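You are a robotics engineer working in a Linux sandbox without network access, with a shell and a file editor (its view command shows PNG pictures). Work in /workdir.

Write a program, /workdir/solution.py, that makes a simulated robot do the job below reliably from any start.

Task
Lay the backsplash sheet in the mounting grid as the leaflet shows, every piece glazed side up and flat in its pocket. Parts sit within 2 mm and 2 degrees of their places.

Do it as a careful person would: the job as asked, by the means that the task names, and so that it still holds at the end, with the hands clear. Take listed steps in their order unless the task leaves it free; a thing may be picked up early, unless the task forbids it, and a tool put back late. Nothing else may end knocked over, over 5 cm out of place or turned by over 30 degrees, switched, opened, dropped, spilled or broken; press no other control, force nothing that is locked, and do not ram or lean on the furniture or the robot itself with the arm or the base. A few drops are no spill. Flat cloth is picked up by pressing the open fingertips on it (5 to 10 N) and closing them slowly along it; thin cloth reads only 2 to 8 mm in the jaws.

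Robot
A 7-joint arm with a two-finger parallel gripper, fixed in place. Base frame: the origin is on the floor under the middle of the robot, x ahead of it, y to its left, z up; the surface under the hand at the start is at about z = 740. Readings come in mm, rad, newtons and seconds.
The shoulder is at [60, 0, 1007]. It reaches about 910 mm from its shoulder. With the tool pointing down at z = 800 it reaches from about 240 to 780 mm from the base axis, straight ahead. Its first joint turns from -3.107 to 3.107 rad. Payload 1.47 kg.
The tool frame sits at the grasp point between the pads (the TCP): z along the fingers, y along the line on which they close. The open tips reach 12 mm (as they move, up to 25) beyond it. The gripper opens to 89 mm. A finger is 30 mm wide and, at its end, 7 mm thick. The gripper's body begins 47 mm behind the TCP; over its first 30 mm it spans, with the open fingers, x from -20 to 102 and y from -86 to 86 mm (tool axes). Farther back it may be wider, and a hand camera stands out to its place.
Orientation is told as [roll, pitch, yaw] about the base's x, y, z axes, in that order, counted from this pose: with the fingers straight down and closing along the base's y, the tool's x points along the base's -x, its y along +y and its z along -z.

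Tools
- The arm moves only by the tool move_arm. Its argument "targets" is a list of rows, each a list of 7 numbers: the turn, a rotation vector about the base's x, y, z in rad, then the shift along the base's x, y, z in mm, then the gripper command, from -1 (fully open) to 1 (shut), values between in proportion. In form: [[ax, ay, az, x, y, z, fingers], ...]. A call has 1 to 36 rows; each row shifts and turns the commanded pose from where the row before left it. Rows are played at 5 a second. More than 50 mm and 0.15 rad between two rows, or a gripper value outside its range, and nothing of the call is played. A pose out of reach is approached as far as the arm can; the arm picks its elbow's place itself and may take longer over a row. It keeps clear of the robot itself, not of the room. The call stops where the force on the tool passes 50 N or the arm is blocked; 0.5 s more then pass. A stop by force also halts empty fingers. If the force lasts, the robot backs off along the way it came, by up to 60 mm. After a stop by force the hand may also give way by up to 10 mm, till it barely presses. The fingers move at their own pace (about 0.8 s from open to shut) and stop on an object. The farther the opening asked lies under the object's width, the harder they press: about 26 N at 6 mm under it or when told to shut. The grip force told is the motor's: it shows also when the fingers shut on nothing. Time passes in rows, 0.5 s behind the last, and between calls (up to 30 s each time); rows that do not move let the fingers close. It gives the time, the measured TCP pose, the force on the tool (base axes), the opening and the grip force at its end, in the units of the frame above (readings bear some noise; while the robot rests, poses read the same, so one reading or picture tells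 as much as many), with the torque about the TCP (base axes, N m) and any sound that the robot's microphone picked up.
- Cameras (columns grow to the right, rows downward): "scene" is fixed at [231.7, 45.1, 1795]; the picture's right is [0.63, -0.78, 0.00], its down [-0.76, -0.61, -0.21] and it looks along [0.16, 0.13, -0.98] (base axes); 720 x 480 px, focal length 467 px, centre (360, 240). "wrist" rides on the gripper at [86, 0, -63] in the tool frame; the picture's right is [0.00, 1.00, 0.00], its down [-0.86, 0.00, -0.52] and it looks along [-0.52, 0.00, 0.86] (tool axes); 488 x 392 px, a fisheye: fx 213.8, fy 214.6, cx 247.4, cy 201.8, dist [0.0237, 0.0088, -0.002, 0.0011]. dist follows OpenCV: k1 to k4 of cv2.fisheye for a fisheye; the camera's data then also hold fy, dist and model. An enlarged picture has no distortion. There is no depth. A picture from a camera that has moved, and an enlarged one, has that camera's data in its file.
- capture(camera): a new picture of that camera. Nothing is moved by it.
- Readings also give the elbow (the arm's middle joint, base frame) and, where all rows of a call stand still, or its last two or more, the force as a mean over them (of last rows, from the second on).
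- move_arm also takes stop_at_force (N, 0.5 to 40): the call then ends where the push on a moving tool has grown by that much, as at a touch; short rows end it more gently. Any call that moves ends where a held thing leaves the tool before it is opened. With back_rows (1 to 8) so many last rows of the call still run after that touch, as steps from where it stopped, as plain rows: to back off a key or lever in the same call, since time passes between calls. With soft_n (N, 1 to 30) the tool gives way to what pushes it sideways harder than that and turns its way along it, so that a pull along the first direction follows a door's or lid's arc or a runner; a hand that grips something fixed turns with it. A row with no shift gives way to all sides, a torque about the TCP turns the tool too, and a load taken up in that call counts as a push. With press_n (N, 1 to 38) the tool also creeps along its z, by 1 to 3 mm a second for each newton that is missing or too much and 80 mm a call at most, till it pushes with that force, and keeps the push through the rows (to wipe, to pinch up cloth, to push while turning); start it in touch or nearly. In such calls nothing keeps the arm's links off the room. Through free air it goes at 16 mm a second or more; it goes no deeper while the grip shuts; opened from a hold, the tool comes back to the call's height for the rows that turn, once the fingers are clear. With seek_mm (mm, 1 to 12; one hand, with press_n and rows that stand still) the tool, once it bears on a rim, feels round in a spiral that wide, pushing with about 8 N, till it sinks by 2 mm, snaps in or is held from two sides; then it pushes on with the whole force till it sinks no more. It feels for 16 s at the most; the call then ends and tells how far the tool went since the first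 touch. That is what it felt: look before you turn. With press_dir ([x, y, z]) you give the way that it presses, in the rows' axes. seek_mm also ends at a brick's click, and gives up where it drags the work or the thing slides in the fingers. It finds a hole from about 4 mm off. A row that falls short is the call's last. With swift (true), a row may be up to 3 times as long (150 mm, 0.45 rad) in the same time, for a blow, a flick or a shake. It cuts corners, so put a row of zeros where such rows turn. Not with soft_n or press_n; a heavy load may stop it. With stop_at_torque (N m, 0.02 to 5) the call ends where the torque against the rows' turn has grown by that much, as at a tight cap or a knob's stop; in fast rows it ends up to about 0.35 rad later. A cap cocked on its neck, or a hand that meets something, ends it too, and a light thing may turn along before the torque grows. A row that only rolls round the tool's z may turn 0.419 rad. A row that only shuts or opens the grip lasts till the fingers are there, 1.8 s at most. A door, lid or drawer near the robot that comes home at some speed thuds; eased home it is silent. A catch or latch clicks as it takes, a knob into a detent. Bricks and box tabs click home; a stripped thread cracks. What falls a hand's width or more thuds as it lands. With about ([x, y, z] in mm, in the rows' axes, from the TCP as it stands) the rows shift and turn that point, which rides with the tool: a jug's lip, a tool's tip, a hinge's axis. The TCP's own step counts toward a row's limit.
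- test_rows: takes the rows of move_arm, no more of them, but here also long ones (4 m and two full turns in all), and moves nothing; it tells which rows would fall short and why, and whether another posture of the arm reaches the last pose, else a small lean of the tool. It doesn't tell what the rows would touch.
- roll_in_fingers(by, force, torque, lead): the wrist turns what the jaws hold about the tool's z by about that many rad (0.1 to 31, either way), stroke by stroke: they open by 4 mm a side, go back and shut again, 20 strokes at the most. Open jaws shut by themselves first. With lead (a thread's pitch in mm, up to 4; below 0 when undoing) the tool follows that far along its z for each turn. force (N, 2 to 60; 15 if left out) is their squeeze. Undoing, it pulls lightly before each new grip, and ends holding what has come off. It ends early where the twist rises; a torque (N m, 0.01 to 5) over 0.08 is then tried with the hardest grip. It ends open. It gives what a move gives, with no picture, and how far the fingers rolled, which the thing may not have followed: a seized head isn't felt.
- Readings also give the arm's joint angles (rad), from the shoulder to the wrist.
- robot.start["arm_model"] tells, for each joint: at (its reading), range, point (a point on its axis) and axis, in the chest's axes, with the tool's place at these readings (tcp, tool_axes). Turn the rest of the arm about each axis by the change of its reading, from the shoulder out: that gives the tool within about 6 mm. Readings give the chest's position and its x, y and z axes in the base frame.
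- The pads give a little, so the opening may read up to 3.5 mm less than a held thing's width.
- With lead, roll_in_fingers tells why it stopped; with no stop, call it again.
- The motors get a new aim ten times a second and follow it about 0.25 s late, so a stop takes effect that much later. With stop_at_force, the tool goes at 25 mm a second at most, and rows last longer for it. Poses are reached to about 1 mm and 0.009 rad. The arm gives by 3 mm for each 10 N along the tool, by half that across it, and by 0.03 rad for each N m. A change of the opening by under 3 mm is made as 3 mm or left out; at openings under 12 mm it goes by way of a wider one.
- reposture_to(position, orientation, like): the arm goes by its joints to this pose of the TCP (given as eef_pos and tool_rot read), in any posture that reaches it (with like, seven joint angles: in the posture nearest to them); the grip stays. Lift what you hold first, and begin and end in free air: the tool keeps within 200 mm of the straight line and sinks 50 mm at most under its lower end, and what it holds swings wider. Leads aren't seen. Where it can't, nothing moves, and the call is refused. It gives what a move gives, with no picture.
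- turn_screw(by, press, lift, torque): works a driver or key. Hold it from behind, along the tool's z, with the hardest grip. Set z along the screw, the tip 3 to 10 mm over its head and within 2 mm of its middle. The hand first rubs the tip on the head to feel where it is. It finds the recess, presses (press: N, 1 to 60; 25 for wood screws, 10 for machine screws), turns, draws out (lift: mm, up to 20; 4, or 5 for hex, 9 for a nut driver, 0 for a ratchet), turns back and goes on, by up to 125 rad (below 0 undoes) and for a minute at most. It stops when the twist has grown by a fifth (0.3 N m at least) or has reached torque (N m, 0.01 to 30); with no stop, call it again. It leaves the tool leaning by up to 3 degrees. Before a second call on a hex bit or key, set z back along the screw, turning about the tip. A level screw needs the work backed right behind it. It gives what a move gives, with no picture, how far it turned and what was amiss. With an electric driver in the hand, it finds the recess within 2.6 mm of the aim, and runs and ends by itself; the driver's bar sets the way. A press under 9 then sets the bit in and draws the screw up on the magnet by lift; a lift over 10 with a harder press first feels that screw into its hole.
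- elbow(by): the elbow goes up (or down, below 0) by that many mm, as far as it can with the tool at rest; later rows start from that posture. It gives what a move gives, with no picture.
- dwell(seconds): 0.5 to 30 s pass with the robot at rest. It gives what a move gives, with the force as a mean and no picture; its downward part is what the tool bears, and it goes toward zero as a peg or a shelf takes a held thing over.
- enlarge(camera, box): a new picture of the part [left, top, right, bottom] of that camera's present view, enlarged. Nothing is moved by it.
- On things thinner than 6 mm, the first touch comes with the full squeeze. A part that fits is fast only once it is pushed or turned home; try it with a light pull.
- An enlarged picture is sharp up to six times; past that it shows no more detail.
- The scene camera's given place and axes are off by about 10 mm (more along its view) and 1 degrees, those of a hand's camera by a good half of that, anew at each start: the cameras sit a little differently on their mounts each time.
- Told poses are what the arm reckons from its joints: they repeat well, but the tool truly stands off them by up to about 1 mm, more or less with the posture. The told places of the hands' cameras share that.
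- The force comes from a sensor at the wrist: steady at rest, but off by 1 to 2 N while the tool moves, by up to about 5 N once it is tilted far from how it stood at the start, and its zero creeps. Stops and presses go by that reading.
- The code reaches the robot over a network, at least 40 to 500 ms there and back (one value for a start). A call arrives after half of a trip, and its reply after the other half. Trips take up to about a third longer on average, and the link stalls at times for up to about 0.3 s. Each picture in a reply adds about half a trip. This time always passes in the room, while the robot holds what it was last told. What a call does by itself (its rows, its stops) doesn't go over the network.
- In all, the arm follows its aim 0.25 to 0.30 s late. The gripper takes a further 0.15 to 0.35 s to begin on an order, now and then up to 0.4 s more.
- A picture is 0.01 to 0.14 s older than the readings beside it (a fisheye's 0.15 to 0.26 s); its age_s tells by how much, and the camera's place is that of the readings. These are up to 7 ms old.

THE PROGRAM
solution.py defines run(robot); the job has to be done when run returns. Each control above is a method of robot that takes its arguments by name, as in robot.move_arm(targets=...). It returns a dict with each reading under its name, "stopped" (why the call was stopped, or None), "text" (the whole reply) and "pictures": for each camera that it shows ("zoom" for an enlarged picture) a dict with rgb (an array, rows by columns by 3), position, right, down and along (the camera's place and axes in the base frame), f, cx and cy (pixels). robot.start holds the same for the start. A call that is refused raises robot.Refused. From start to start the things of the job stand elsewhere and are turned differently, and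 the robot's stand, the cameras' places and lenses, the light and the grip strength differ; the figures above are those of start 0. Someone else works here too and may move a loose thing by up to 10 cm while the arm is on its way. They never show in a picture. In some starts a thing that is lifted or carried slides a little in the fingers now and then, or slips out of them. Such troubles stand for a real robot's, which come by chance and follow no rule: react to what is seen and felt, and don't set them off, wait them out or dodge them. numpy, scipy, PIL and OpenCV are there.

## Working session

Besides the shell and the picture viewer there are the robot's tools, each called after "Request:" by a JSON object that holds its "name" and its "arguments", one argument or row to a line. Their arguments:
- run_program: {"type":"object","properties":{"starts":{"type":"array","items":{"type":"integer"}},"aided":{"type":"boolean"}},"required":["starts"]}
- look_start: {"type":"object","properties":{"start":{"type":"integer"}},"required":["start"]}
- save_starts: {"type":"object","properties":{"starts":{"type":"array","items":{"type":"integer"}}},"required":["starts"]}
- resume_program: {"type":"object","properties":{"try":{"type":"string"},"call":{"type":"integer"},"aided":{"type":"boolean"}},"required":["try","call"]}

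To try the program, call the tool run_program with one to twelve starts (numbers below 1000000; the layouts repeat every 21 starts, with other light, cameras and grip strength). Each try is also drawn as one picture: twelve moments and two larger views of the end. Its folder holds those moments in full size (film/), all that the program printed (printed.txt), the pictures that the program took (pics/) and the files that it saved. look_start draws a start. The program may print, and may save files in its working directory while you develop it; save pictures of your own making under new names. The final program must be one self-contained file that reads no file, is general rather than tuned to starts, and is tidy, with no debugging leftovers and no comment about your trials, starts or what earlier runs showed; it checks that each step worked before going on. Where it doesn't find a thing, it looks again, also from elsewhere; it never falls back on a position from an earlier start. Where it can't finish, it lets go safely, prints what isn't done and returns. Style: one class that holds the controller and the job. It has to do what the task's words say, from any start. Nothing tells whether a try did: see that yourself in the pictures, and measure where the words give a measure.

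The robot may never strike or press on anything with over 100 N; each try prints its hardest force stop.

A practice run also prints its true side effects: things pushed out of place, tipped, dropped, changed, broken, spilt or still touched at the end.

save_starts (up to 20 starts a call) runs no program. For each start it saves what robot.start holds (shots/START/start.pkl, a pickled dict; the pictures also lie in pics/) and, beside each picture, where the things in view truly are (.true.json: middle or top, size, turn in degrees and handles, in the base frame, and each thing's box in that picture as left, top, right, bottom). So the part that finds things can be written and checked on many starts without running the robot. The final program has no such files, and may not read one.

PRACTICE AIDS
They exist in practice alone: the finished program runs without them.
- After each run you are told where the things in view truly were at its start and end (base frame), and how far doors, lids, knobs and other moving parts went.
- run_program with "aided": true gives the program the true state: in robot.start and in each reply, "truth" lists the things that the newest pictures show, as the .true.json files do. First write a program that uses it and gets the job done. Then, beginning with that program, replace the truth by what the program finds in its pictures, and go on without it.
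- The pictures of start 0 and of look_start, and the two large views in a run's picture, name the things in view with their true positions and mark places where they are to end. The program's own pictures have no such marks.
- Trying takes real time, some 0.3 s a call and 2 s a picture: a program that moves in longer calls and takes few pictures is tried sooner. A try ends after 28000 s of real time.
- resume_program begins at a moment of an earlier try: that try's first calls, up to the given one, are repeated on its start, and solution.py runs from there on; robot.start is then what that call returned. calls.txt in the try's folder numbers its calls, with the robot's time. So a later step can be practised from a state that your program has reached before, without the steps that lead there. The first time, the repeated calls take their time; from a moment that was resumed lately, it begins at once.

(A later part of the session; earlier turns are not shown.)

View /workdir/tmp/m.png

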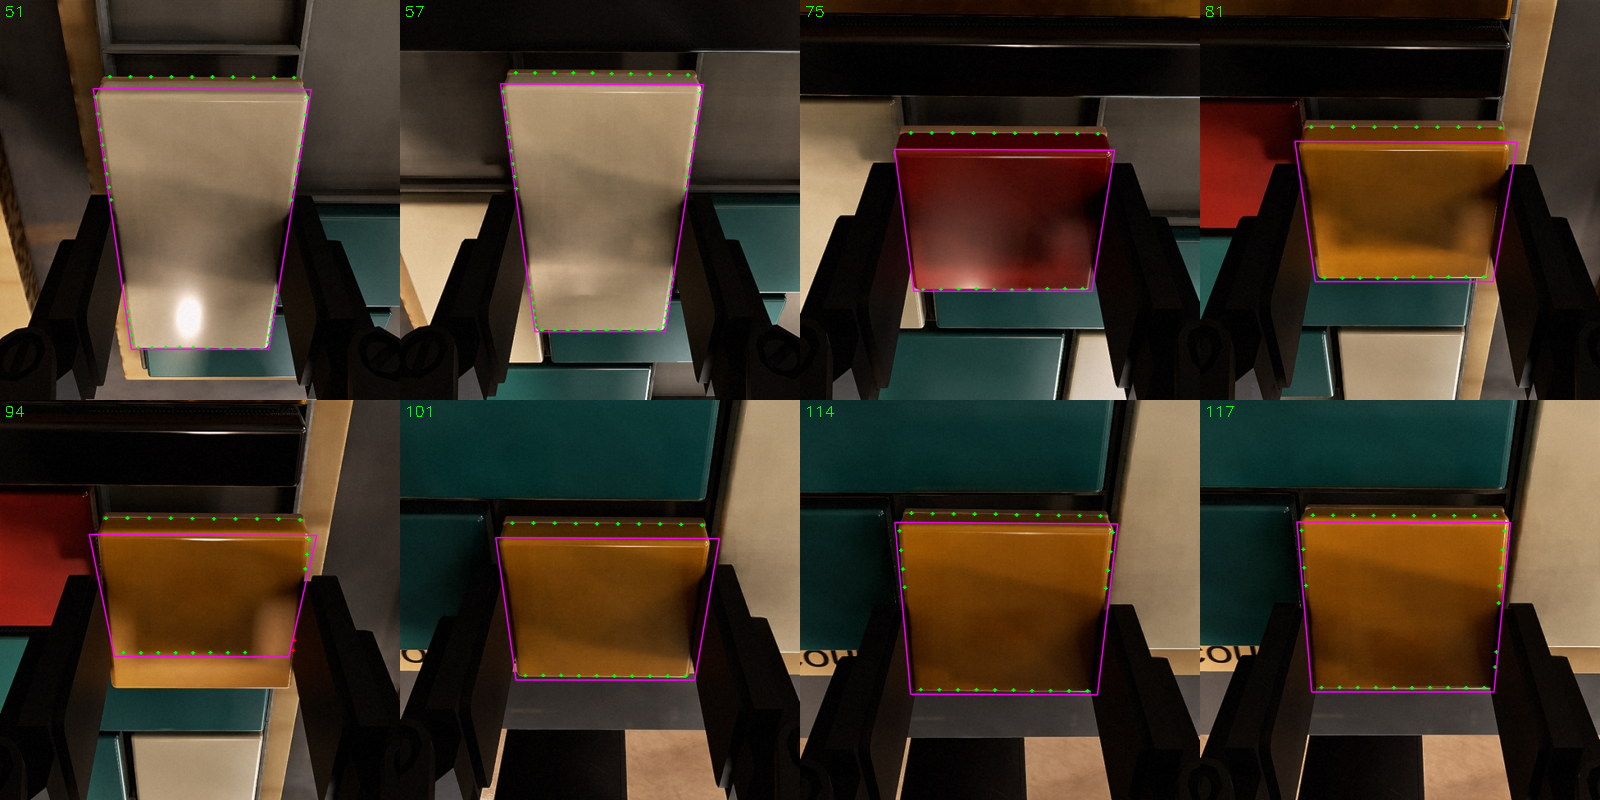

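```bash
cd /workdir; wc -l src/*; cat src/a_head.py src/b_arm.py
```

```text
  118 src/a_head.py
  246 src/b_arm.py
  237 src/c_see.py
  199 src/d_find.py
  161 src/e_plan.py
  486 src/f_job.py
   69 src/z_dev.py
 1516 total
"""Lay a backsplash sheet in its mounting grid, guided by the wrist camera and by touch.

Lengths are in mm, angles in rad, and poses are 4 x 4 matrices in the base frame. A piece's frame
lies at its middle, x along its length and z out of its glazed face. The grid's frame lies at the
middle of the pocket floor, with y pointing away from the counter edge.
"""
from types import SimpleNamespace

import cv2
import numpy as np
from scipy.optimize import linprog
from scipy.spatial.transform import Rotation

# The sheet: the pieces' sizes, and the pockets (kind, x, y, turn) step by step as in the leaflet.
SIZES = {"trim": (204, 12, 12), "liner": (204, 16, 16), "teal": (100, 48, 10),
         "cream": (100, 48, 10), "red": (48, 48, 10), "amber": (48, 48, 10)}
MIRRORED_RIM = {"amber": (0.55, 0.28), "liner": (0.4, 0.28)}    # how much of it is lost to sight
BARS = ("trim", "liner")
ACROSS = np.pi / 2
STEPS = [[("trim", 0, 118, 0)],
         [("liner", 0, 100, 0)],
         [("teal", 52, 12, 0), ("teal", 0, -40, 0), ("teal", -52, -92, 0)],
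         [("cream", -78, -14, ACROSS), ("cream", -26, 38, ACROSS), ("cream", 78, -66, ACROSS)],
         [("red", -78, 64, 0), ("red", 26, 64, 0), ("amber", 78, 64, 0), ("amber", 26, -92, 0)]]
GRID_SIZE = (232, 276, 12)
BOARD_SIZE = (244, 250, 12)
RIB_HEIGHT = 5
OUTER_RIBS = (104, 126, 104, 118)     # from the grid's middle, along +x, +y, -x and -y
LEAFLET_SIZE = (420, 193, 265)
LEAFLET_SLOPE = 0.35                  # how far its face recedes for each mm of height

# The robot.
SHOULDER = np.array([60.0, 0.0, 1007.0])
UPPER_ARM, FOREARM, WRIST_BACK, WRIST_ASIDE = 297.7, 351.2, 247.0, 76.0
FULL_OPENING = 89.2
JAW_PLAY = 10.0                       # how much wider than a piece the jaws open
SEATED = 1.3                          # how far a piece may stand proud of its place
TABLE_HEIGHT = 740.0                  # until it has been felt
TOOL_DOWN = np.diag([-1.0, 1.0, -1.0])
X, Y, Z = np.eye(3)
SIDES = (X, Y, -X, -Y)


def unit(v):
    return v / max(np.linalg.norm(v), 1e-9)


def wrap(angle):
    return (angle + np.pi) % (2 * np.pi) - np.pi


def ramp(value, low, high):
    """0 at low, 1 at high and linear between them."""
    return np.clip((value - low) / (high - low), 0, 1)


def turn(vector):
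    return Rotation.from_rotvec(vector).as_matrix()


def pose(place=(0, 0, 0), axes=np.eye(3)):
    result = np.eye(4)
    result[:3, :3], result[:3, 3] = axes, place
    return result


def level(x, y, z, yaw=0.0):
    return pose((x, y, z), turn(Z * yaw))


def inverse(frame):
    return np.linalg.inv(frame)


def put(frame, points):
    """Points given in a frame, as seen from outside it."""
    return np.asarray(points, float) @ frame[:3, :3].T + frame[:3, 3]


def offset(start, end):
    """The shift and the rotation vector from one pose to another, in the first one's axes."""
    change = inverse(start) @ end
    return np.r_[change[:3, 3], Rotation.from_matrix(change[:3, :3]).as_rotvec()]


def nudged(frame, change):
    return frame @ pose(change[:3], turn(change[3:]))


def moved(frame, shift):
    return pose(shift) @ frame


def bearing(point):
    """The direction from the shoulder to a point, seen from above."""
    return np.arctan2(point[1] - SHOULDER[1], point[0] - SHOULDER[0])


def heading(angle):
    return np.array([np.cos(angle), np.sin(angle), 0.0])


def yaw_of(frame):
    return np.arctan2(frame[1, 0], frame[0, 0])


def tilt_of(frame):
    return np.arccos(min(abs(frame[2, 2]), 1.0))


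def lattice(xs, ys, zs):
    return np.stack(np.meshgrid(xs, ys, zs, indexing="ij"), -1).reshape(-1, 3).astype(float)


def corners(size):
    return lattice(*[(-side / 2, side / 2) for side in size])


class SheetLayer:
    """Finds the grid and the pieces, and lays the pieces one by one."""

    def __init__(self, robot):
        self.robot = robot
        self.reading = robot.start
        self.aim = self.hand                        # the commanded pose
        self.jaws = self.reading["opening"]         # the commanded opening
        self.mount = np.eye(4)                      # the camera's true pose in its told one
        self.cast = np.array([0.1, 0.13])           # the tones of a grey thing
        self.table = TABLE_HEIGHT
        self.first_view = self.view_of(robot.start["pictures"]["wrist"])
        self.camera = inverse(self.hand) @ self.first_view.told
        self.grid = None
        self.leaflet, self.boards, self.loose = [], [], []
        self.held = None
        self.centres = [0.0]                        # where between the jaws held pieces were seen
        self.trail = []
        self.pockets = [SimpleNamespace(kind=kind, place=level(x, y, SIZES[kind][2] / 2, angle),
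                                        step=number, filled=False)
                        for number, step in enumerate(STEPS) for kind, x, y, angle in step]

    # ------------------------------------------------------------------ the hand's shape

    @property
    def hand(self):
        """The measured pose of the tool."""
        axes = Rotation.from_euler("xyz", self.reading["tool_rot"]).as_matrix()
        return pose(self.reading["eef_pos"], axes @ TOOL_DOWN)

    @staticmethod
    def tip(opening):
        """How far the fingertips stand beyond the TCP."""
        return np.sqrt(55 ** 2 - (opening / 2 - 9) ** 2) - 30

    def finger_boxes(self, hand, opening):
        """The pads and the links behind them, as boxes."""
        tip, boxes = self.tip(opening), []
        for side in (-1, 1):
            boxes.append((hand @ pose((0, side * (opening / 2 + 6.5), tip - 20)), (32, 14, 42)))
            boxes.append((hand @ pose((0, side * (opening / 2 + 24), tip - 66)), (42, 46, 64)))
        return boxes

    def finger_points(self, opening):
        """Points on the fingers' ends, in the tool frame."""
        xs, tip, inner = np.linspace(-15, 15, 5), self.tip(opening), opening / 2
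        return np.vstack([lattice(xs, (inner + out, -inner - out), [tip - back])
                          for out, back in ((0, 0), (3.5, 0), (7, 0), (10, 10), (14, 25))])

    def hand_points(self, opening):
        """Points on the fingers, their links, the camera and the wrist, in the tool frame."""
        links = opening / 2 + 42
        return np.vstack([self.finger_points(opening),
                          lattice((-20, 20), (-links, links), (-40, -80)),
                          lattice((70, 106), (-22, 22), (-44, -88)),
                          lattice((-45, 0, 45), (-45, 0, 45), (-80, -150, -240))])

    @staticmethod
    def posed(place, facing, lean=np.zeros(3)):
        """A tool pose, from the direction that the camera stands out in and a lean from upright."""
        return pose(place, turn(lean) @ turn(Z * (facing + np.pi)) @ TOOL_DOWN)

    @staticmethod
    def unposed(hand):
        """Place, facing and lean of a tool pose; the facing stays within the wrist's travel."""
        axis = np.cross(-Z, hand[:3, 2])
        lean = unit(axis) * np.arctan2(np.linalg.norm(axis), -hand[2, 2])
        ahead = bearing(hand[:3, 3])
        return np.r_[hand[:3, 3], ahead + wrap(yaw_of(turn(-lean) @ hand[:3, :3]) - ahead), lean]

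    def wrist_centre(self, hand):
        """Where the forearm ends for a tool pose, from the shoulder."""
        out, along = heading(bearing(hand[:3, 3])), hand[:3, 2]
        aside = unit(out - along * (out @ along))
        return hand[:3, 3] - WRIST_BACK * along - WRIST_ASIDE * aside - SHOULDER

    def twist(self, hand):
        """How far the last joint is turned from its middle."""
        return bearing(hand[:3, 3]) - self.unposed(hand)[3]

    def within_reach(self, hand, spare=4.0):
        return (np.linalg.norm(self.wrist_centre(hand)) < UPPER_ARM + FOREARM - spare
                and np.hypot(*hand[:2, 3]) > 260 and abs(self.twist(hand)) < 2.5)

    def clears_leaflet(self, hand, opening, load=np.zeros((0, 3)), margin=4.0):
        """Whether the hand, and points that it carries, stay off the leaflet."""
        points = put(hand, np.vstack([self.hand_points(opening), load]))
        return all((np.abs(put(inverse(frame), points)) - size / 2).max(1).min() > margin
                   for frame, size in self.leaflet)

    # ------------------------------------------------------------------ moving

    def between(self, start, end, stride=45.0):
        """Poses a row apart that lead from one pose to another."""
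        first = self.unposed(start)
        change = self.unposed(end) - first
        angle = abs(change[3]) + np.linalg.norm(change[4:])
        count = int(np.ceil(max(np.linalg.norm(change[:3]) / stride, angle / 0.13, 1e-3)))
        states = first + np.outer(np.arange(1, count + 1) / count, change)
        return [self.posed(state[:3], state[3], state[4:]) for state in states]

    def follow(self, *stations, stride=45.0, rest=1, **options):
        """Move through poses, pausing at each; returns whether the last one was reached."""
        path = [self.aim]
        for number, station in enumerate(stations, 1):
            path += self.between(path[-1], station, stride)
            path += [station] * (rest if number == len(stations) else 1)
        grip = float(np.clip(1 - 2 * self.jaws / FULL_OPENING, -1, 1))
        for first in range(0, len(path) - 1, 36):
            part = path[first:first + 37]
            rows = [[*Rotation.from_matrix(b[:3, :3] @ a[:3, :3].T).as_rotvec().tolist(),
                     *(b[:3, 3] - a[:3, 3]).tolist(), grip] for a, b in zip(part, part[1:])]
            self.reading = self.robot.move_arm(targets=rows, **options)
            if self.reading["stopped"] or "out of reach" in self.reading["text"]:
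                self.aim = self.hand
                if self.held and "left the tool" in self.reading["text"]:
                    raise RuntimeError(f"the {self.held.kind} piece has slipped out")
                return False
            self.aim = self.hand if "press_n" in options else part[-1]
        return True

    def go(self, *stations, **options):
        """Move where nothing should be met."""
        if not self.follow(*stations, **options):
            raise RuntimeError(self.reading["stopped"] or "a pose was out of reach")

    def set_jaws(self, opening):
        self.jaws = opening
        self.go(self.aim)

    def reposture(self, hand):
        """Go to a pose by the joints, into the posture with the elbow up and straight behind it."""
        wrist, ahead = self.wrist_centre(hand), bearing(hand[:3, 3])
        span = min(np.linalg.norm(wrist), UPPER_ARM + FOREARM - 1)
        elbow = np.arccos((UPPER_ARM ** 2 + FOREARM ** 2 - span ** 2) / (2 * UPPER_ARM * FOREARM))
        rise = np.arccos((UPPER_ARM ** 2 + span ** 2 - FOREARM ** 2) / (2 * UPPER_ARM * span))
        second = np.arctan2(np.hypot(*wrist[:2]), wrist[2]) - rise - 0.177
        fourth = np.pi + 0.4 - elbow
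        sixth = np.pi - second - fourth - np.arcsin(heading(ahead) @ hand[:3, 2])
        self.reading = self.robot.reposture_to(
            position=hand[:3, 3].tolist(),
            orientation=Rotation.from_matrix(hand[:3, :3] @ TOOL_DOWN).as_euler("xyz").tolist(),
            like=np.array([ahead, second, 0, fourth, 0, sixth, self.twist(hand)]).tolist())
        self.aim = self.hand if self.reading["stopped"] else hand

    def load(self):
        """Points on the held piece, in the tool frame."""
        if self.held is None:
            return np.zeros((0, 3))
        return put(self.held.in_hand, self.footprint(self.held.kind, 25))

    def lifted(self, hand, height):
        """The pose raised until the fingers and their load are at a height; drawn in if need be."""
        lowest = put(hand, np.vstack([self.finger_points(self.jaws), self.load()]))[:, 2].min()
        hand = moved(hand, Z * max(height - lowest, 0))
        inward = -heading(bearing(hand[:3, 3]))
        for _ in range(20):
            if np.linalg.norm(self.wrist_centre(hand)) > UPPER_ARM + FOREARM - 2:
                hand = moved(hand, inward * 4)
        return hand

    def travel(self, goal, **options):
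        """Go over everything that lies on the table and round the leaflet to a pose."""
        load, stride = self.load(), 30.0 if self.held else 45.0
        if self.held:
            swept = [put(hand, load) for hand in [self.aim] + self.between(self.aim, goal, 15.0)]
            height = self.ground(np.vstack(swept), self.boxes(), 30).max() + 8
        else:
            height = self.table + 55
        start, end = self.lifted(self.aim, height), self.lifted(goal, height)
        middle = (self.unposed(start) + self.unposed(end)) / 2
        middle = self.posed(middle[:3], middle[3], middle[4:])
        inward = -heading(bearing(middle[:3, 3]))
        routes = [[start, end]]
        routes += [[start, moved(middle, inward * way), end] for way in (40, -40, 80, -80)]
        routes += [[start, moved(start, inward * way), moved(end, inward * way), end]
                   for way in (40, 80, 130)]
        for route in routes:
            route = [self.lifted(hand, height) for hand in route]
            path = [hand for a, b in zip(route, route[1:]) for hand in self.between(a, b, stride)]
            if all(np.hypot(*hand[:2, 3]) > 250 and self.clears_leaflet(hand, self.jaws, load, 2.0)
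                   for hand in path):
                break
        else:
            raise RuntimeError("no way round the leaflet")
        stations = route + [goal]
        distinct = [b for a, b in zip([self.aim] + stations, stations)
                    if np.abs(a - b).max() > 1e-3]
        self.go(*(distinct or [goal]), stride=stride, **options)

    def settle(self, goal, tolerances):
        """Come down on a pose, again with a corrected aim until the joints stick close to it.

        Returns False if something is in the way.
        """
        aim = goal
        for _ in range(5):
            met = not self.follow(aim @ pose(-Z * 6), aim, stride=6.0, stop_at_force=5)
            miss = offset(self.hand, goal)
            self.trail.append(miss)
            if met and miss[2] > 1:
                return False
            if np.all(np.abs(miss) < tolerances):
                break
            aim = nudged(aim, miss * 0.8)
        return True

    def touch(self, distance, force=2.0):
        """Move straight down until something is felt; returns whether it was."""
        return not self.follow(moved(self.aim, -Z * distance), stride=1.0, rest=0,
                               stop_at_force=force)

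    def capture(self):
        """A wide picture of what lies round the hand and its load."""
        view = self.view_of(self.robot.capture(camera="wrist")["pictures"]["wrist"])
        if self.held:
            view.blockers.append((self.hand @ self.held.in_hand, np.add(SIZES[self.held.kind], 4)))
        return view

    def close_up(self, points):
        """An enlarged picture that takes in some points."""
        wide = SimpleNamespace(told=self.hand @ self.camera, lens=self.first_view.lens)
        pixels, size = self.project(wide, points), self.first_view.rgb.shape[1::-1]
        low = np.clip(pixels.min(0), 0, np.subtract(size, 40))
        high = np.clip(pixels.max(0), low + 40, size)
        reply = self.robot.enlarge(camera="wrist", box=[int(v) for v in (*low, *high)])
        return self.view_of(reply["pictures"]["zoom"])

    def viewpoint(self, points, height, facing=None, aside=0.0):
        """A tool pose from which the camera looks down on some points from a height."""
        middle = points.mean(0)
        ahead = bearing(middle)
        facings = [ahead + angle for angle in (0, 0.8, -0.8, 1.6, -1.6)]
        for back in (0, 30, 60, 100, 150):
            for angle in ([] if facing is None else [facing]) + facings:
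                for lean in (0.0, 0.1, 0.2, 0.3):
                    hand = self.posed(np.zeros(3), angle, lean * heading(ahead - np.pi / 2))
                    behind = max(0, ((points - middle) @ heading(angle)).max() - 0.25 * height)
                    eye = (middle + Z * height + behind * heading(angle) - back * heading(ahead)
                           + aside * heading(angle + np.pi / 2))
                    hand = moved(hand, eye - put(hand, self.camera[:3, 3]))
                    if self.within_reach(hand) and self.clears_leaflet(hand, self.jaws,
                                                                       self.load(), 8.0):
                        return hand
        raise RuntimeError("no place to look from")
```

```bash
cd /workdir; cat src/c_see.py
```

```text
    # ------------------------------------------------------------------ pictures

    def view_of(self, picture):
        """A picture with the camera's told pose and with what hides things in it."""
        u, _, v = np.linalg.svd(np.transpose([picture[k] for k in ("right", "down", "along")]))
        return SimpleNamespace(rgb=np.float32(picture["rgb"]), lens=picture,
                               told=pose(picture["position"], u @ v), hand=self.hand,
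                               blockers=self.finger_boxes(self.hand, self.reading["opening"]))

    def project(self, view, points):
        """Pixels of points in the base frame."""
        q = put(inverse(view.told @ self.mount), points)
        lens = view.lens
        if "dist" in lens:
            radius = np.hypot(q[..., 0], q[..., 1]) + 1e-9
            angle = np.arctan2(radius, q[..., 2])
            scale = angle * np.polyval([*lens["dist"][::-1], 1], angle ** 2) / radius
        else:
            scale = 1 / np.maximum(q[..., 2], 1e-3)
        return np.stack([lens["f"] * q[..., 0] * scale + lens["cx"] - 0.5,
                         lens.get("fy", lens["f"]) * q[..., 1] * scale + lens["cy"] - 0.5], -1)

    def eye(self, view):
        return (view.told @ self.mount)[:3, 3]

    def sample(self, view, points):
        """Colours at an array of points."""
        pixels = np.float32(self.project(view, points))
        rows = pixels.reshape(len(pixels), -1, 2)
        colours = cv2.remap(view.rgb, rows, None, cv2.INTER_LINEAR)
        return colours.reshape(*pixels.shape[:-1], 3)

    def visible(self, view, points, blockers=()):
        """Which points lie in the picture with no finger or other box in front of them."""
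        pixels = self.project(view, points)
        seen = np.all((pixels > 3) & (pixels < np.array(view.rgb.shape[1::-1]) - 4), -1)
        if "dist" in view.lens:
            seen &= np.linalg.norm(pixels - (view.lens["cx"], view.lens["cy"]), axis=-1) < 228
        rays = points - self.eye(view)
        seen &= rays @ view.hand[:3, 2] > 0.33 * np.linalg.norm(rays, axis=-1)
        for frame, size in (*view.blockers, *blockers):
            start = put(inverse(frame), self.eye(view))
            way = rays @ frame[:3, :3] + 1e-9
            middle, half = -start / way, np.abs(np.divide(size, 2) / way)
            enter, leave = (middle - half).max(-1), (middle + half).min(-1)
            seen &= (enter > leave) | (enter > 1) | (leave < 0)
        return seen

    def tones(self, rgb):
        """Redness, yellowness and lightness, freed of the colour cast and of the exposure curve."""
        red, green, blue = np.moveaxis(np.log((rgb + 8) / (300 - rgb)), -1, 0)
        return red - green - self.cast[0], green - blue - self.cast[1], (red + green + blue) / 3

    def likeness(self, kind, rgb, grey):
        """How much colours look like a material, 0 to 1; grey is the table's lightness."""
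        red, yellow, light = self.tones(rgb)
        light = light - grey
        if kind == "teal":
            return ramp(red, -0.14, -0.32)
        if kind == "red":
            return ramp(red - yellow, 0.3, 0.6)
        if kind == "amber":
            return ramp(yellow, 0.95, 1.3) * ramp(yellow - red, 0.4, 0.7)
        if kind == "trim":
            return ramp(yellow, 0.8, 1.1) * ramp(yellow - red, 0.3, 0.55)
        if kind == "liner":
            return ramp(light, -0.3, -1.1) * ramp(np.abs(red), 0.55, 0.3)
        if kind == "cream":
            tinted = np.maximum(ramp(yellow, 0.12, 0.24), ramp(light, 1.6, 2.2))
            return (tinted * ramp(light, 0.4, 1.0) * ramp(yellow + red - 0.1 * light, 0.85, 0.6)
                    * ramp(red, -0.3, -0.18))
        return (ramp(yellow, 0.33, 0.52) * ramp(yellow, 1.05, 0.85) * ramp(red, 0.8, 0.6)
                * ramp(red, 0.05, 0.18) * ramp(light, -1.0, -0.5))

    # ------------------------------------------------------------------ fitting edges

    def trace(self, view, frame, edge, reach, likeness, blockers):
        """Find a straight edge within reach of where a pose puts it.

        Returns how many of its points should show and, for each that does, a row of the point (own
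        frame), its plane of sight's outward normal (camera frame), the radius and the uncertainty.
        """
        nothing = np.zeros((0, 8))
        if edge.side < 0 and reach >= 10:
            return 0, nothing
        eye, axes = self.eye(view), frame[:3, :3]
        normals = [unit(np.cross(put(frame, p) - eye, axes @ edge.along)) for p in edge.section]
        normal = normals[0] * np.sign(normals[0] @ axes @ edge.outward or 1.0)
        standing = [edge.side * normal @ (axes @ p) for p in edge.section]
        middle, side_face = edge.section[np.argmax(standing)], max(standing) - standing[0]
        spots = np.linspace(-0.5, 0.5, int(np.clip(edge.length / 4, 6, 36)))
        local = middle + np.outer(spots * edge.length, edge.along)
        points = put(frame, local) + edge.radius * normal
        seen = self.visible(view, points + normal, blockers) & self.visible(view, points, blockers)
        if seen.sum() < 4:
            return 0, nothing
        spots, local, points = spots[seen], local[seen], points[seen]
        pixel = 1 / np.linalg.norm(self.project(view, points + normal)
                                   - self.project(view, points), axis=1)

        step = max(np.median(pixel) / 2, reach / 16)
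        steps, window = int(np.ceil(reach / step)), max(3, int(0.3 * min(reach, 8) / step))
        shifts = np.arange(-steps - window - 3, steps + window + 4) * step
        spread = np.linspace(-0.4, 0.4, 5) * min(edge.length / 6, 4)
        strip = self.sample(view, points[:, None, None] + shifts[:, None, None] * normal
                            + spread[:, None] * (axes @ edge.along)).mean(2)
        like = likeness(strip)
        fall = np.r_[np.ones(window), 0, -np.ones(window)][None] / window
        change = np.linalg.norm(np.gradient(np.log(strip + 20), axis=1), axis=2)
        evidence = cv2.filter2D(np.float32(like), -1, fall) + 0.5 * change / (change + 0.1)

        ends = np.arange(-steps, steps + 1)
        share = ramp(spots, spots[0], spots[-1])
        lines = np.rint(ends[:, None, None] * (1 - share) + ends[:, None] * share)
        lines = lines.astype(int).reshape(-1, len(spots)) + len(shifts) // 2
        rows = np.arange(len(spots))
        support = evidence[rows, lines].mean(1)
        if support.max() < 0.25:
            return len(spots), nothing

        near = strip[rows[:, None], lines[support.argmax()][:, None] + np.arange(-4, 5)]
        contrast = near[:, -2:].mean(1) - near[:, :2].mean(1)
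        slope = np.maximum(np.einsum("ijk,ik->ij", np.diff(near, axis=1), contrast), 0) ** 2 + 1e-9
        found = shifts[lines[support.argmax()]] + step * (slope @ np.arange(-3.5, 4)) / slope.sum(1)
        sharp = np.linalg.norm(contrast, axis=1) > 10
        planes = np.cross(points + found[:, None] * normal - eye, axes @ edge.along)
        planes *= (np.sign(planes @ normal) / np.linalg.norm(planes, axis=1))[:, None]
        error = edge.error + edge.mirror * side_face + 0.2 * np.maximum(pixel, step)
        return len(spots), np.c_[local, planes @ (view.told @ self.mount)[:3, :3],
                                 np.full(len(local), edge.radius), error][sharp]

    def solve(self, marks, frame, prior, leeway, mount_leeway=None):
        """The pose (and the camera's mount, given leeway) that best fits traced edges.

        Also returns, for each edge, how many of its points agree with that pose.
        """
        leeway = np.r_[leeway, mount_leeway or [1e-6] * 6]
        for softness in (12, 8, 5, 3, 2, 2):
            slopes, misses, agreeing = [], [], []
            for view, rows in marks:
                seen_from = inverse(view.told @ self.mount) @ frame
                local, plane, radius, error = rows[:, :3], rows[:, 3:6], rows[:, 6], rows[:, 7]
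                q, own = put(seen_from, local), plane @ seen_from[:3, :3]
                miss = (np.sum(plane * q, 1) + radius) / error
                weight = np.sqrt(3 / max(len(rows), 6)) / (1 + (miss / softness) ** 2)
                slope = np.c_[own, np.cross(local, own), -plane, -np.cross(q, plane)]
                slopes.append(slope * (weight / error)[:, None] * leeway)
                misses.append(miss * weight)
                agreeing.append(np.sum(np.abs(miss) < 3.5))
            drift = np.r_[offset(prior, frame), offset(np.eye(4), self.mount)] / leeway
            if mount_leeway is None:
                drift[6:] = 0
            change = np.linalg.lstsq(np.vstack([*slopes, np.eye(12)]),
                                     -np.concatenate([*misses, drift]), rcond=None)[0] * leeway
            frame = nudged(frame, change[:6])
            if mount_leeway:
                self.mount = nudged(self.mount, change[6:])
        return frame, np.array(agreeing)

    def fit(self, views, frame, edges, reaches, likeness, leeway, blockers=(), mount_leeway=None):
        """Fit a pose to edges in pictures, coarse to fine.

        Also returns how many points bear it out and how many should, by picture and edge.
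        """
        prior = frame
        for reach in reaches:
            marks, expected = [], []
            for view in views:
                measure = likeness(view, frame)
                for edge in edges:
                    count, rows = self.trace(view, frame, edge, reach, measure, blockers)
                    marks.append((view, rows))
                    expected.append(count)
            frame, agreeing = self.solve(marks, frame, prior, leeway, mount_leeway)
        self.marks = marks
        return frame, agreeing.reshape(len(views), -1), np.reshape(expected, (len(views), -1))

    @staticmethod
    def edge(outward, length, section, radius=0.0, side=1, error=0.08, mirror=0.0):
        """An edge facing outward.

        Of the points in its cross-section (distance out, height), the one that stands out most in
        the picture (least, with side -1) is the one that shows. A side face that mirrors its
        surroundings adds a share of its apparent width to the error.
        """
        return SimpleNamespace(outward=outward, along=np.cross(Z, outward), length=length,
                               section=[outward * out + Z * up for out, up in section],
                               radius=radius, side=side, error=error, mirror=mirror)

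    def fit_grid(self, views, frame, reaches, leeway=(20, 20, 1e-3, 1e-5, 1e-5, 0.1), **more):
        """Fit the grid by the inner and outer edges of its wooden rim.

        Also returns the least share of agreeing points: along x, along y, in the last picture.
        """
        edges = []
        for i, out in enumerate(SIDES):
            half, length, rib = GRID_SIZE[i % 2] / 2, GRID_SIZE[1 - i % 2], OUTER_RIBS[i]
            edges.append(self.edge(out, length - 12, [(half, 0)]))
            section = [(-rib - 1.5, 0), (-rib - 1.5, RIB_HEIGHT - 1), (-rib - 0.5, RIB_HEIGHT)]
            edges.append(self.edge(-out, length - 48, section, side=-1, error=0.7))
        frame, agreeing, expected = self.fit(views, frame, edges, reaches, self.wood_measure,
                                             leeway, **more)
        lengthwise = np.array([edge.along[0] != 0 for edge in edges])
        return frame, min(agreeing[part].sum() / max(expected[part].sum(), 1)
                          for part in (np.s_[:, lengthwise], np.s_[:, ~lengthwise], -1))

    def fit_piece(self, views, kind, frame, reaches, leeway, blockers=()):
        """Fit a piece by the outline of its glaze, a box with rounded edges.

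        Also returns the mean share of agreeing points on an edge, in all pictures or in the last.
        """
        size = SIZES[kind]
        radius, biscuit = (0.4, 0) if kind == "trim" else (1.3, 3)
        inset, error = MIRRORED_RIM.get(kind, (0, 0.15))
        top, bottom = size[2] / 2 - radius, biscuit + radius - size[2] / 2
        edges = [self.edge(out, size[1 - i % 2] - 5,
                           [(size[i % 2] / 2 - radius, up) for up in (top, bottom)],
                           radius - inset, error=error, mirror=0.3)
                 for i, out in enumerate(SIDES)]

        frame, agreeing, expected = self.fit(
            views, frame, edges, reaches, lambda view, at: self.glaze_measure(view, kind, at),
            leeway, blockers)
        shares, shown = agreeing / np.maximum(expected, 1), expected > 0
        return frame, min(shares[part].sum() / max(shown[part].sum(), 1) for part in (..., -1))

    def glaze_measure(self, view, kind, frame):
        """How much colours look like a piece's glaze, in the light that falls on it."""
        light = np.median(self.tones(self.sample(view, self.face_points(kind, frame)))[2])
        return lambda rgb: self.likeness(kind, rgb, light + (1.3 if kind == "liner" else -1.7))

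    @staticmethod
    def face_points(kind, frame):
        length, width, height = SIZES[kind]
        return put(frame, lattice(np.linspace(-0.4, 0.4, 9) * length,
                                  np.linspace(-0.25, 0.25, 3) * width, [height / 2]))
```

```bash
cd /workdir; cat src/d_find.py src/e_plan.py
```

```text
    # ------------------------------------------------------------------ finding things

    def chart(self, views, frame, xs, ys, blockers=()):
        """A map of a level plane, each cell taken from the nearest picture that shows it."""
        points = put(frame, lattice(xs, ys, [0])).reshape(len(xs), len(ys), 3)
        rgb, grey = np.zeros(points.shape, np.float32), np.zeros(points.shape[:2], np.float32)
        nearest = np.full(points.shape[:2], np.inf)
        for view in views:
            colours, seen = self.sample(view, points), self.visible(view, points, blockers)
            red, yellow, light = self.tones(colours)
            table = seen & (np.abs(red) < 0.12) & (np.abs(yellow) < 0.12)
            distance = np.linalg.norm(points - self.eye(view), axis=-1)
            use = seen & (distance < nearest)
            rgb[use], nearest[use] = colours[use], distance[use]
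            grey[use] = np.percentile(light[table], 40) if table.any() else -1.0
        return SimpleNamespace(rgb=rgb, grey=grey, seen=np.isfinite(nearest), points=points,
                               frame=frame, cell=xs[1] - xs[0])

    def field(self, chart, kind):
        return np.float32(self.likeness(kind, chart.rgb, chart.grey) * chart.seen)

    @staticmethod
    def band(field, angle, cell, bands):
        """A map scored against a turned template.

        Bands are rectangles (length, width, shift along y, weight); each counts with the mean
        of the field over what the ones before it leave free.
        """
        half = int(max(np.hypot(b[0] / 2, b[1] / 2 + abs(b[2])) for b in bands) / cell) + 2
        xs, ys = np.mgrid[-half:half + 1, -half:half + 1] * cell
        u, v = xs * np.cos(angle) + ys * np.sin(angle), ys * np.cos(angle) - xs * np.sin(angle)
        kernel, taken = 0, 0
        for length, width, shift, weight in bands:
            inside = np.minimum(length / 2 - np.abs(u), width / 2 - np.abs(v - shift))
            share = np.clip(ramp(inside, -cell / 2, cell / 2) - taken, 0, 1)
            kernel, taken = kernel + weight * share / share.sum(), taken + share
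        return cv2.filter2D(field, -1, np.float32(kernel), borderType=cv2.BORDER_CONSTANT)

    def match(self, chart, field, bands, turns, count=1):
        """The best (score, pose) pairs for a template in a map."""
        scores = [self.band(field, angle, chart.cell, bands) for angle in turns]
        best, which = np.max(scores, 0), np.argmax(scores, 0)
        found = []
        for _ in range(count):
            cell = np.unravel_index(best.argmax(), best.shape)
            frame = level(*chart.points[cell], yaw_of(chart.frame) + turns[which[cell]])
            found.append((float(best[cell]), frame))
            best[np.linalg.norm(chart.points - chart.points[cell], axis=-1) < bands[0][1]] = -1
        return found

    def spot_grid(self, view):
        """The grid's rough pose from its wooden rim, or None if the picture doesn't show it."""
        span = np.arange(-600, 600, 4.0)
        chart = self.chart([view], level(*self.eye(view)[:2], self.table + 12), span, span)
        bands = [(180, 216, 4, -0.1), (208, 244, 4, -0.45), (232, 276, 0, 1), (254, 298, 0, -0.45)]
        score, frame = self.match(chart, self.field(chart, "wood"), bands,
                                  np.radians(np.arange(0, 360, 3)))[0]
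        self.debug = score
        if (frame[:3, 3] - SHOULDER) @ frame[:3, 1] < 0:
            frame = frame @ level(0, 0, 0, np.pi)
        return frame if score > 0.25 else None

    def bench_chart(self, views, height, cell, blockers=()):
        """A map of the work area about the grid, at a height over the table."""
        frame = self.grid @ pose(Z * (height - GRID_SIZE[2]))
        return self.chart(views, frame, np.arange(-580, 580, cell), np.arange(-280, 400, cell),
                          blockers)

    def find_leaflet(self, views):
        """The standing leaflet as a list of one leaning box, from its pale lower edge."""
        chart = self.bench_chart(views, 0, 4.0)
        red, yellow, light = self.tones(chart.rgb)
        pale = ramp(light - chart.grey, 0.3, 0.7) * ramp(red + yellow, 0.7, 0.5)
        bands = [(LEAFLET_SIZE[0], 12, 6, 1), (LEAFLET_SIZE[0] + 30, 28, -2, -1)]
        score, foot = self.match(chart, np.float32(pale * chart.seen), bands,
                                 np.radians(np.arange(-45, 46, 1.5)))[0]
        self.debug = score
        size = np.add(LEAFLET_SIZE, (20, 0, 30))
        frame = foot @ pose(axes=turn(-X * np.arctan(LEAFLET_SLOPE))) @ pose(size * (0, 0.5, 0.47))
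        return [(frame, size)] if score > 0.68 else []

    def find_boards(self, views):
        """The boards that the pieces are laid out on, as boxes."""
        chart = self.bench_chart(views, BOARD_SIZE[2], 4.0, self.leaflet + [self.grid_box()])
        length, width, height = BOARD_SIZE
        bands = [(length - 24, width - 24, 0, 0.3), (length, width, 0, 0.7),
                 (length + 20, width + 20, 0, -1)]
        edges = [self.edge(out, BOARD_SIZE[1 - i % 2] - 10, [(BOARD_SIZE[i % 2] / 2, height / 2)])
                 for i, out in enumerate(SIDES)]
        boards = []
        self.debug = []
        for score, frame in self.match(chart, self.field(chart, "wood"), bands,
                                       np.radians(np.arange(-45, 45, 2)), 2):
            self.debug.append(score)
            if score > 0.35:
                frame = self.fit([self.nearest_view(views, frame)], frame @ pose(-Z * height / 2),
                                 edges, (7, 3), self.wood_measure, (5, 5, *[1e-5] * 3, 0.04))[0]
                boards.append((frame, BOARD_SIZE))
        return boards

    @staticmethod
    def covers(kind, frame, points, margin):
        """Which points lie within a piece's outline, or within a margin of it."""
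        local = np.abs(put(inverse(frame), points)[..., :2])
        return np.all(local < np.divide(SIZES[kind][:2], 2) + margin, -1)

    def pocket_at(self, kind, frame, margin):
        """The pocket of any kind whose outline a piece has, give or take a margin; or None."""
        for pocket in self.pockets:
            if SIZES[pocket.kind] == SIZES[kind] and self.covers(
                    kind, self.grid @ pocket.place, self.outline(kind, frame, 0), margin).all():
                return pocket
        return None

    @staticmethod
    def outline_scores(size, colour, ends, sides, clutter):
        """Scores of an unturned rectangle in 2 mm maps: coloured, smooth and edged all round."""
        def mean(layer, length, width):
            return cv2.blur(layer, (int(max(width, 0) / 4) * 2 + 1, int(length / 4) * 2 + 1))

        length, width, _ = size
        scores = mean(colour, length - 6, width - 6) * (1 - 2 * mean(clutter, length - 12, width - 12))
        for sign in (1, -1):
            scores *= 0.4 + 0.6 * np.roll(mean(ends, 0, width - 6), sign * length // 4, 0)
            scores *= 0.4 + 0.6 * np.roll(mean(sides, length - 6, 0), sign * width // 4, 1)
        return cv2.GaussianBlur(scores, (3, 3), 0)

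    def spot_pieces(self, view, kinds):
        """Places in a picture with a piece's colour and outline, as (score, kind, pose)."""
        span, found = np.arange(-340, 341, 2.0), []
        frame = level(*self.eye(view)[:2], self.table + BOARD_SIZE[2] + 10)
        chart = self.chart([view], frame, span, span, self.leaflet)
        colours = {kind: self.field(chart, kind) for kind in kinds}
        for pocket in self.pockets:
            if pocket.filled and pocket.kind in kinds:
                laid = self.covers(pocket.kind, self.grid @ pocket.place, chart.points, 3)
                colours[pocket.kind][laid] *= 0.6
        layers = [cv2.GaussianBlur(np.log(chart.rgb + 30), (0, 0), 0.6),
                  cv2.erode(np.float32(chart.seen), np.ones((5, 5))), *colours.values()]
        for degrees in range(0, 180, 3):
            spin = cv2.getRotationMatrix2D((len(span) // 2,) * 2, -degrees, 1)
            shades, seen, *turned = (cv2.warpAffine(layer, spin, chart.seen.shape)
                                     for layer in layers)
            slopes = [np.sqrt(cv2.transform(slope ** 2, np.ones((1, 3)))) * seen
                      for slope in np.gradient(shades, axis=(0, 1))]
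            edges = [cv2.dilate(ramp(a - b, 0.02, 0.12), np.ones((3, 3)))
                     for a, b in (slopes, slopes[::-1])]
            clutter = ramp(np.maximum(*slopes), 0.1, 0.3)
            for kind, colour in zip(colours, turned):
                scores = self.outline_scores(SIZES[kind], colour, *edges, clutter)
                peaks = (scores > 0.12) & (scores == cv2.dilate(scores, np.ones((9, 9))))
                found += [(scores[i, j] * (1 - np.hypot(span[i], span[j]) / 2000), kind,
                           frame @ level(0, 0, 0, np.radians(degrees)) @ level(span[i], span[j], -5))
                          for i, j in np.argwhere(peaks)]
        return found

    def find_pieces(self, views):
        """The pieces that are still to be laid, with rough poses, the most distinct first."""
        wanted, found = [pocket.kind for pocket in self.pockets if not pocket.filled], []
        for view in views:
            for score, kind, frame in self.spot_pieces(view, set(wanted)):
                pocket = self.pocket_at(kind, frame, 9)
                if pocket is None or not (pocket.filled and pocket.kind == kind):
                    found.append(SimpleNamespace(kind=kind, frame=frame,
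                                                 score=score / 2 if pocket else score))
        pieces = []
        self.debug = {kind: [] for kind in wanted}
        for piece in sorted(found, key=lambda piece: -piece.score):
            if not any(self.covers(p.kind, p.frame, piece.frame[:3, 3], 3) for p in pieces):
                if len(self.debug[piece.kind]) < 5: self.debug[piece.kind].append((piece.score, piece.frame))
                if piece.kind in wanted:
                    wanted.remove(piece.kind)
                    pieces.append(piece)
        return pieces

    def nearest_view(self, views, frame):
        return min(views, key=lambda view: np.linalg.norm(self.eye(view) - frame[:3, 3]))

    def wood_measure(self, view, frame):
        rim = put(frame, lattice((-111, 111), np.linspace(-120, 120, 16), [0]))
        light = self.tones(self.sample(view, rim))[2][self.visible(view, rim)]
        grey = np.median(light) - 0.8 if len(light) else -1.0
        return lambda rgb: self.likeness("wood", rgb, grey)

    def grid_box(self):
        height = GRID_SIZE[2] + RIB_HEIGHT
        return self.grid @ pose(Z * (RIB_HEIGHT - height / 2)), (*GRID_SIZE[:2], height)

    def measure_cast(self, view):
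        """Take the colour cast from the grey table round the grid."""
        span = np.arange(-300, 300, 5.0)
        chart = self.chart([view], level(*self.eye(view)[:2], self.table), span, span)
        tones = np.stack(self.tones(chart.rgb[chart.seen])[:2], -1)
        cast = np.zeros(2)
        for limit in (0.2, 0.12, 0.08):
            grey = np.abs(tones - cast).max(1) < limit
            cast = np.median(tones[grey], 0) if grey.any() else cast
        self.cast = self.cast + cast

    # ------------------------------------------------------------------ what lies where

    def boxes(self, but=None):
        """Everything that lies on the table, as (pose, size)."""
        pieces = [(piece.frame, SIZES[piece.kind]) for piece in self.loose if piece is not but]
        return self.boards + [self.grid_box()] + self.laid_boxes() + pieces

    def laid_boxes(self):
        return [(self.grid @ p.place, SIZES[p.kind]) for p in self.pockets if p.filled]

    def ground(self, points, boxes, margin=0.0):
        """The height of what lies under points, or within a margin of there."""
        height = np.full(len(points), self.table)
        for frame, size in boxes:
            normal = frame[:3, 2]
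            rise = (size[2] / 2 - (points - frame[:3, 3]) @ normal) / normal[2]
            local = (points + np.outer(rise, Z) - frame[:3, 3]) @ frame[:3, :2]
            over = np.all(np.abs(local) < np.divide(size[:2], 2) + margin, 1)
            top = np.minimum(points[:, 2] + rise, put(frame, corners(size))[:, 2].max())
            height[over] = np.maximum(height, top)[over]
        return height

    def headroom(self, points, boxes, margin):
        return (points[:, 2] - self.ground(points, boxes, margin)).min()

    @staticmethod
    def footprint(kind, spacing):
        """Points over a piece's underside, in its own frame."""
        length, width, height = SIZES[kind]
        return lattice(*[np.linspace(-side / 2, side / 2, int(side / spacing) + 2)
                         for side in (length, width)], [-height / 2])

    def resting(self, kind, frame, boxes):
        """How a piece seen at this place must lie: as low as what is under it allows."""
        local = self.footprint(kind, 4)
        flat = level(*frame[:3, 3], yaw_of(frame))
        under = self.ground(put(flat, local), boxes, -1.0)
        middle, *slope = linprog([1, 0, 0], -np.c_[np.ones(len(local)), local[:, :2]], -under,
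                                 bounds=[(None, None), (-0.5, 0.5), (-0.5, 0.5)]).x
        flat[2, 3] = middle + SIZES[kind][2] / 2
        return flat @ pose(axes=turn([np.arctan(slope[1]), -np.arctan(slope[0]), 0]))

    # ------------------------------------------------------------------ planning

    @staticmethod
    def spins(kind):
        """The turns that leave a piece looking the same."""
        length, width, _ = SIZES[kind]
        return [level(0, 0, 0, angle)
                for angle in np.arange(0, 6.28, np.pi / 2 if length == width else np.pi)]

    def grips(self, kind, pitches):
        """Ways to hold a piece across its width, as (cost, tool pose in its frame)."""
        length, width, height = SIZES[kind]
        options = []
        deepest = min(height - 2, 11)
        for shift, depth, pitch in lattice(np.array([0, 0.1, -0.1, 0.2, -0.2]) * min(length, 150),
                                           (deepest, deepest - 2, 4), pitches):
            tips = pose((shift, 0, height / 2 - depth + 12 * abs(pitch)), TOOL_DOWN @ turn(Y * pitch))
            cost = 20 * abs(pitch) + abs(shift) / 8 + (deepest - depth) / 2
            options += [(cost, spin @ tips @ pose(-Z * self.tip(width))) for spin in self.spins(kind)]
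        return sorted(options, key=lambda option: option[0])

    def can_take(self, kind, hand, boxes):
        """Whether the open jaws can come down to a pose."""
        opening = SIZES[kind][1] + JAW_PLAY
        if tilt_of(hand) > 0.6 or not self.within_reach(hand):
            return False
        way = [hand @ pose(-Z * back) for back in (0, 8, 25)]
        fingers = np.vstack([put(at, self.finger_points(opening)) for at in way])
        return (self.within_reach(way[-1], 1.0) and self.headroom(fingers, boxes, 2.0) > 0.8
                and all(self.clears_leaflet(at, opening) for at in way))

    def placing(self, kind, in_hand, place):
        """The best way to bring a held piece to a place, as (cost, piece's pose), or None.

        Far out the hand has to lean, and the piece goes in with one long edge first.
        """
        opening, load = SIZES[kind][1] + JAW_PLAY, put(in_hand, self.footprint(kind, 25))
        grip = inverse(in_hand)
        along = X if abs(grip[0, 0]) > abs(grip[1, 0]) else Y
        for roll in np.arange(0, 0.26, 0.025):
            options = []
            for spin in self.spins(kind):
                for side in {roll, -roll}:
                    frame = place @ spin @ pose(axes=turn(along * side))
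                    hand = frame @ grip
                    if self.within_reach(hand, 2.0) and self.clears_leaflet(hand, opening, load):
                        options.append((40 * roll + 0.3 * abs(self.twist(hand)), frame))
            if options:
                return min(options, key=lambda option: option[0])
        return None

    def plan_grip(self, piece, frame, pitches, pocket=None):
        """The best tool pose, in the piece's frame, to take it from a pose (and lay it); or None."""
        boxes, best, least = self.boxes(piece), None, np.inf
        for cost, grip in self.grips(piece.kind, pitches):
            if cost < least and self.can_take(piece.kind, frame @ grip, boxes):
                cost += 0.3 * abs(self.twist(frame @ grip))
                if pocket:
                    way = self.placing(piece.kind, inverse(grip), self.grid @ pocket.place)
                    cost += way[0] if way else np.inf
                if cost < least:
                    best, least = grip, cost
        return best

    def on_table(self, point):
        """Whether a point is surely over the table: among the things on it, or just beside them."""
        things = np.vstack([put(frame, corners(size)) for frame, size in self.boxes()])
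        things = np.vstack([things, *(things + 30 * self.grid[:3, :3] @ way for way in (X, Y, -X))])
        hull = cv2.convexHull(np.float32(things[:, :2]))
        return cv2.pointPolygonTest(hull, (float(point[0]), float(point[1])), True) > 15

    def lies_well(self, piece, frame, boxes):
        """The piece's pose lying flat and free at this place, or None if it can't be had there."""
        points = put(frame, self.footprint(piece.kind, 10))
        support = self.ground(points, boxes, 4.0).max()
        carried = np.mean(self.ground(points, boxes) > support - 0.5)
        if support > self.table + BOARD_SIZE[2] + 1 or carried < 0.85:
            return None
        frame = level(*frame[:2, 3], support + SIZES[piece.kind][2] / 2, yaw_of(frame))
        grips = [grip for cost, grip in self.grips(piece.kind, [0]) if cost == 0]
        fits = any(self.can_take(piece.kind, frame @ grip, boxes)
                   and self.within_reach(frame @ grip, 14.0) for grip in grips)
        return frame if fits and self.on_table(frame[:3, 3]) else None

    def plan_slide(self, piece):
        """The nearest good place that a piece can be slid to without climbing anything, or None."""
        boxes, points = self.boxes(piece), put(piece.frame, self.footprint(piece.kind, 6))
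        start = self.ground(points, boxes, 1.0).max()
        ways = [(heading(angle), start) for angle in np.radians(np.arange(0, 360, 10))]
        for distance in range(6, 190, 6):
            margin = min(distance / 6, 4.0)
            ahead = [(way, height, self.ground(points + way * distance, boxes, margin).max())
                     for way, height in ways]
            ways = [(way, now) for way, before, now in ahead if now < before + 1]
            for way, _ in ways:
                goal = self.lies_well(piece, moved(piece.frame, way * distance), boxes)
                if goal is not None:
                    return goal
        return None

    def plan_press(self, kind, frame, spot, shift):
        """A pose for the shut fingers to press on a spot of a piece and carry it by a shift."""
        point = put(frame, spot)
        ahead, normal = bearing(point), frame[:3, 2]
        ends = lattice((-14, 14), (-6, 6), [self.tip(0)])
        facings = [ahead + angle for angle in (0, np.pi / 2, -np.pi / 2, 0.8, -0.8)]
        if not shift.any():
            facings.insert(0, self.unposed(self.aim)[3])
        for lean in np.arange(0, 0.7, 0.05):
            for facing in facings:
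                hand = self.posed(np.zeros(3), facing, lean * heading(ahead - np.pi / 2))
                tips = put(hand, ends)
                share = np.exp(-(tips @ normal - (tips @ normal).min()))
                hand = moved(hand, point - share @ tips / share.sum())
                way = [moved(hand, by) for by in (Z * 20, -Z * 4, shift, shift - Z * 12)]
                if all(self.within_reach(at, 6.0) and self.clears_leaflet(at, 0) for at in way):
                    return hand
        raise RuntimeError(f"can't reach the {kind} piece")
```

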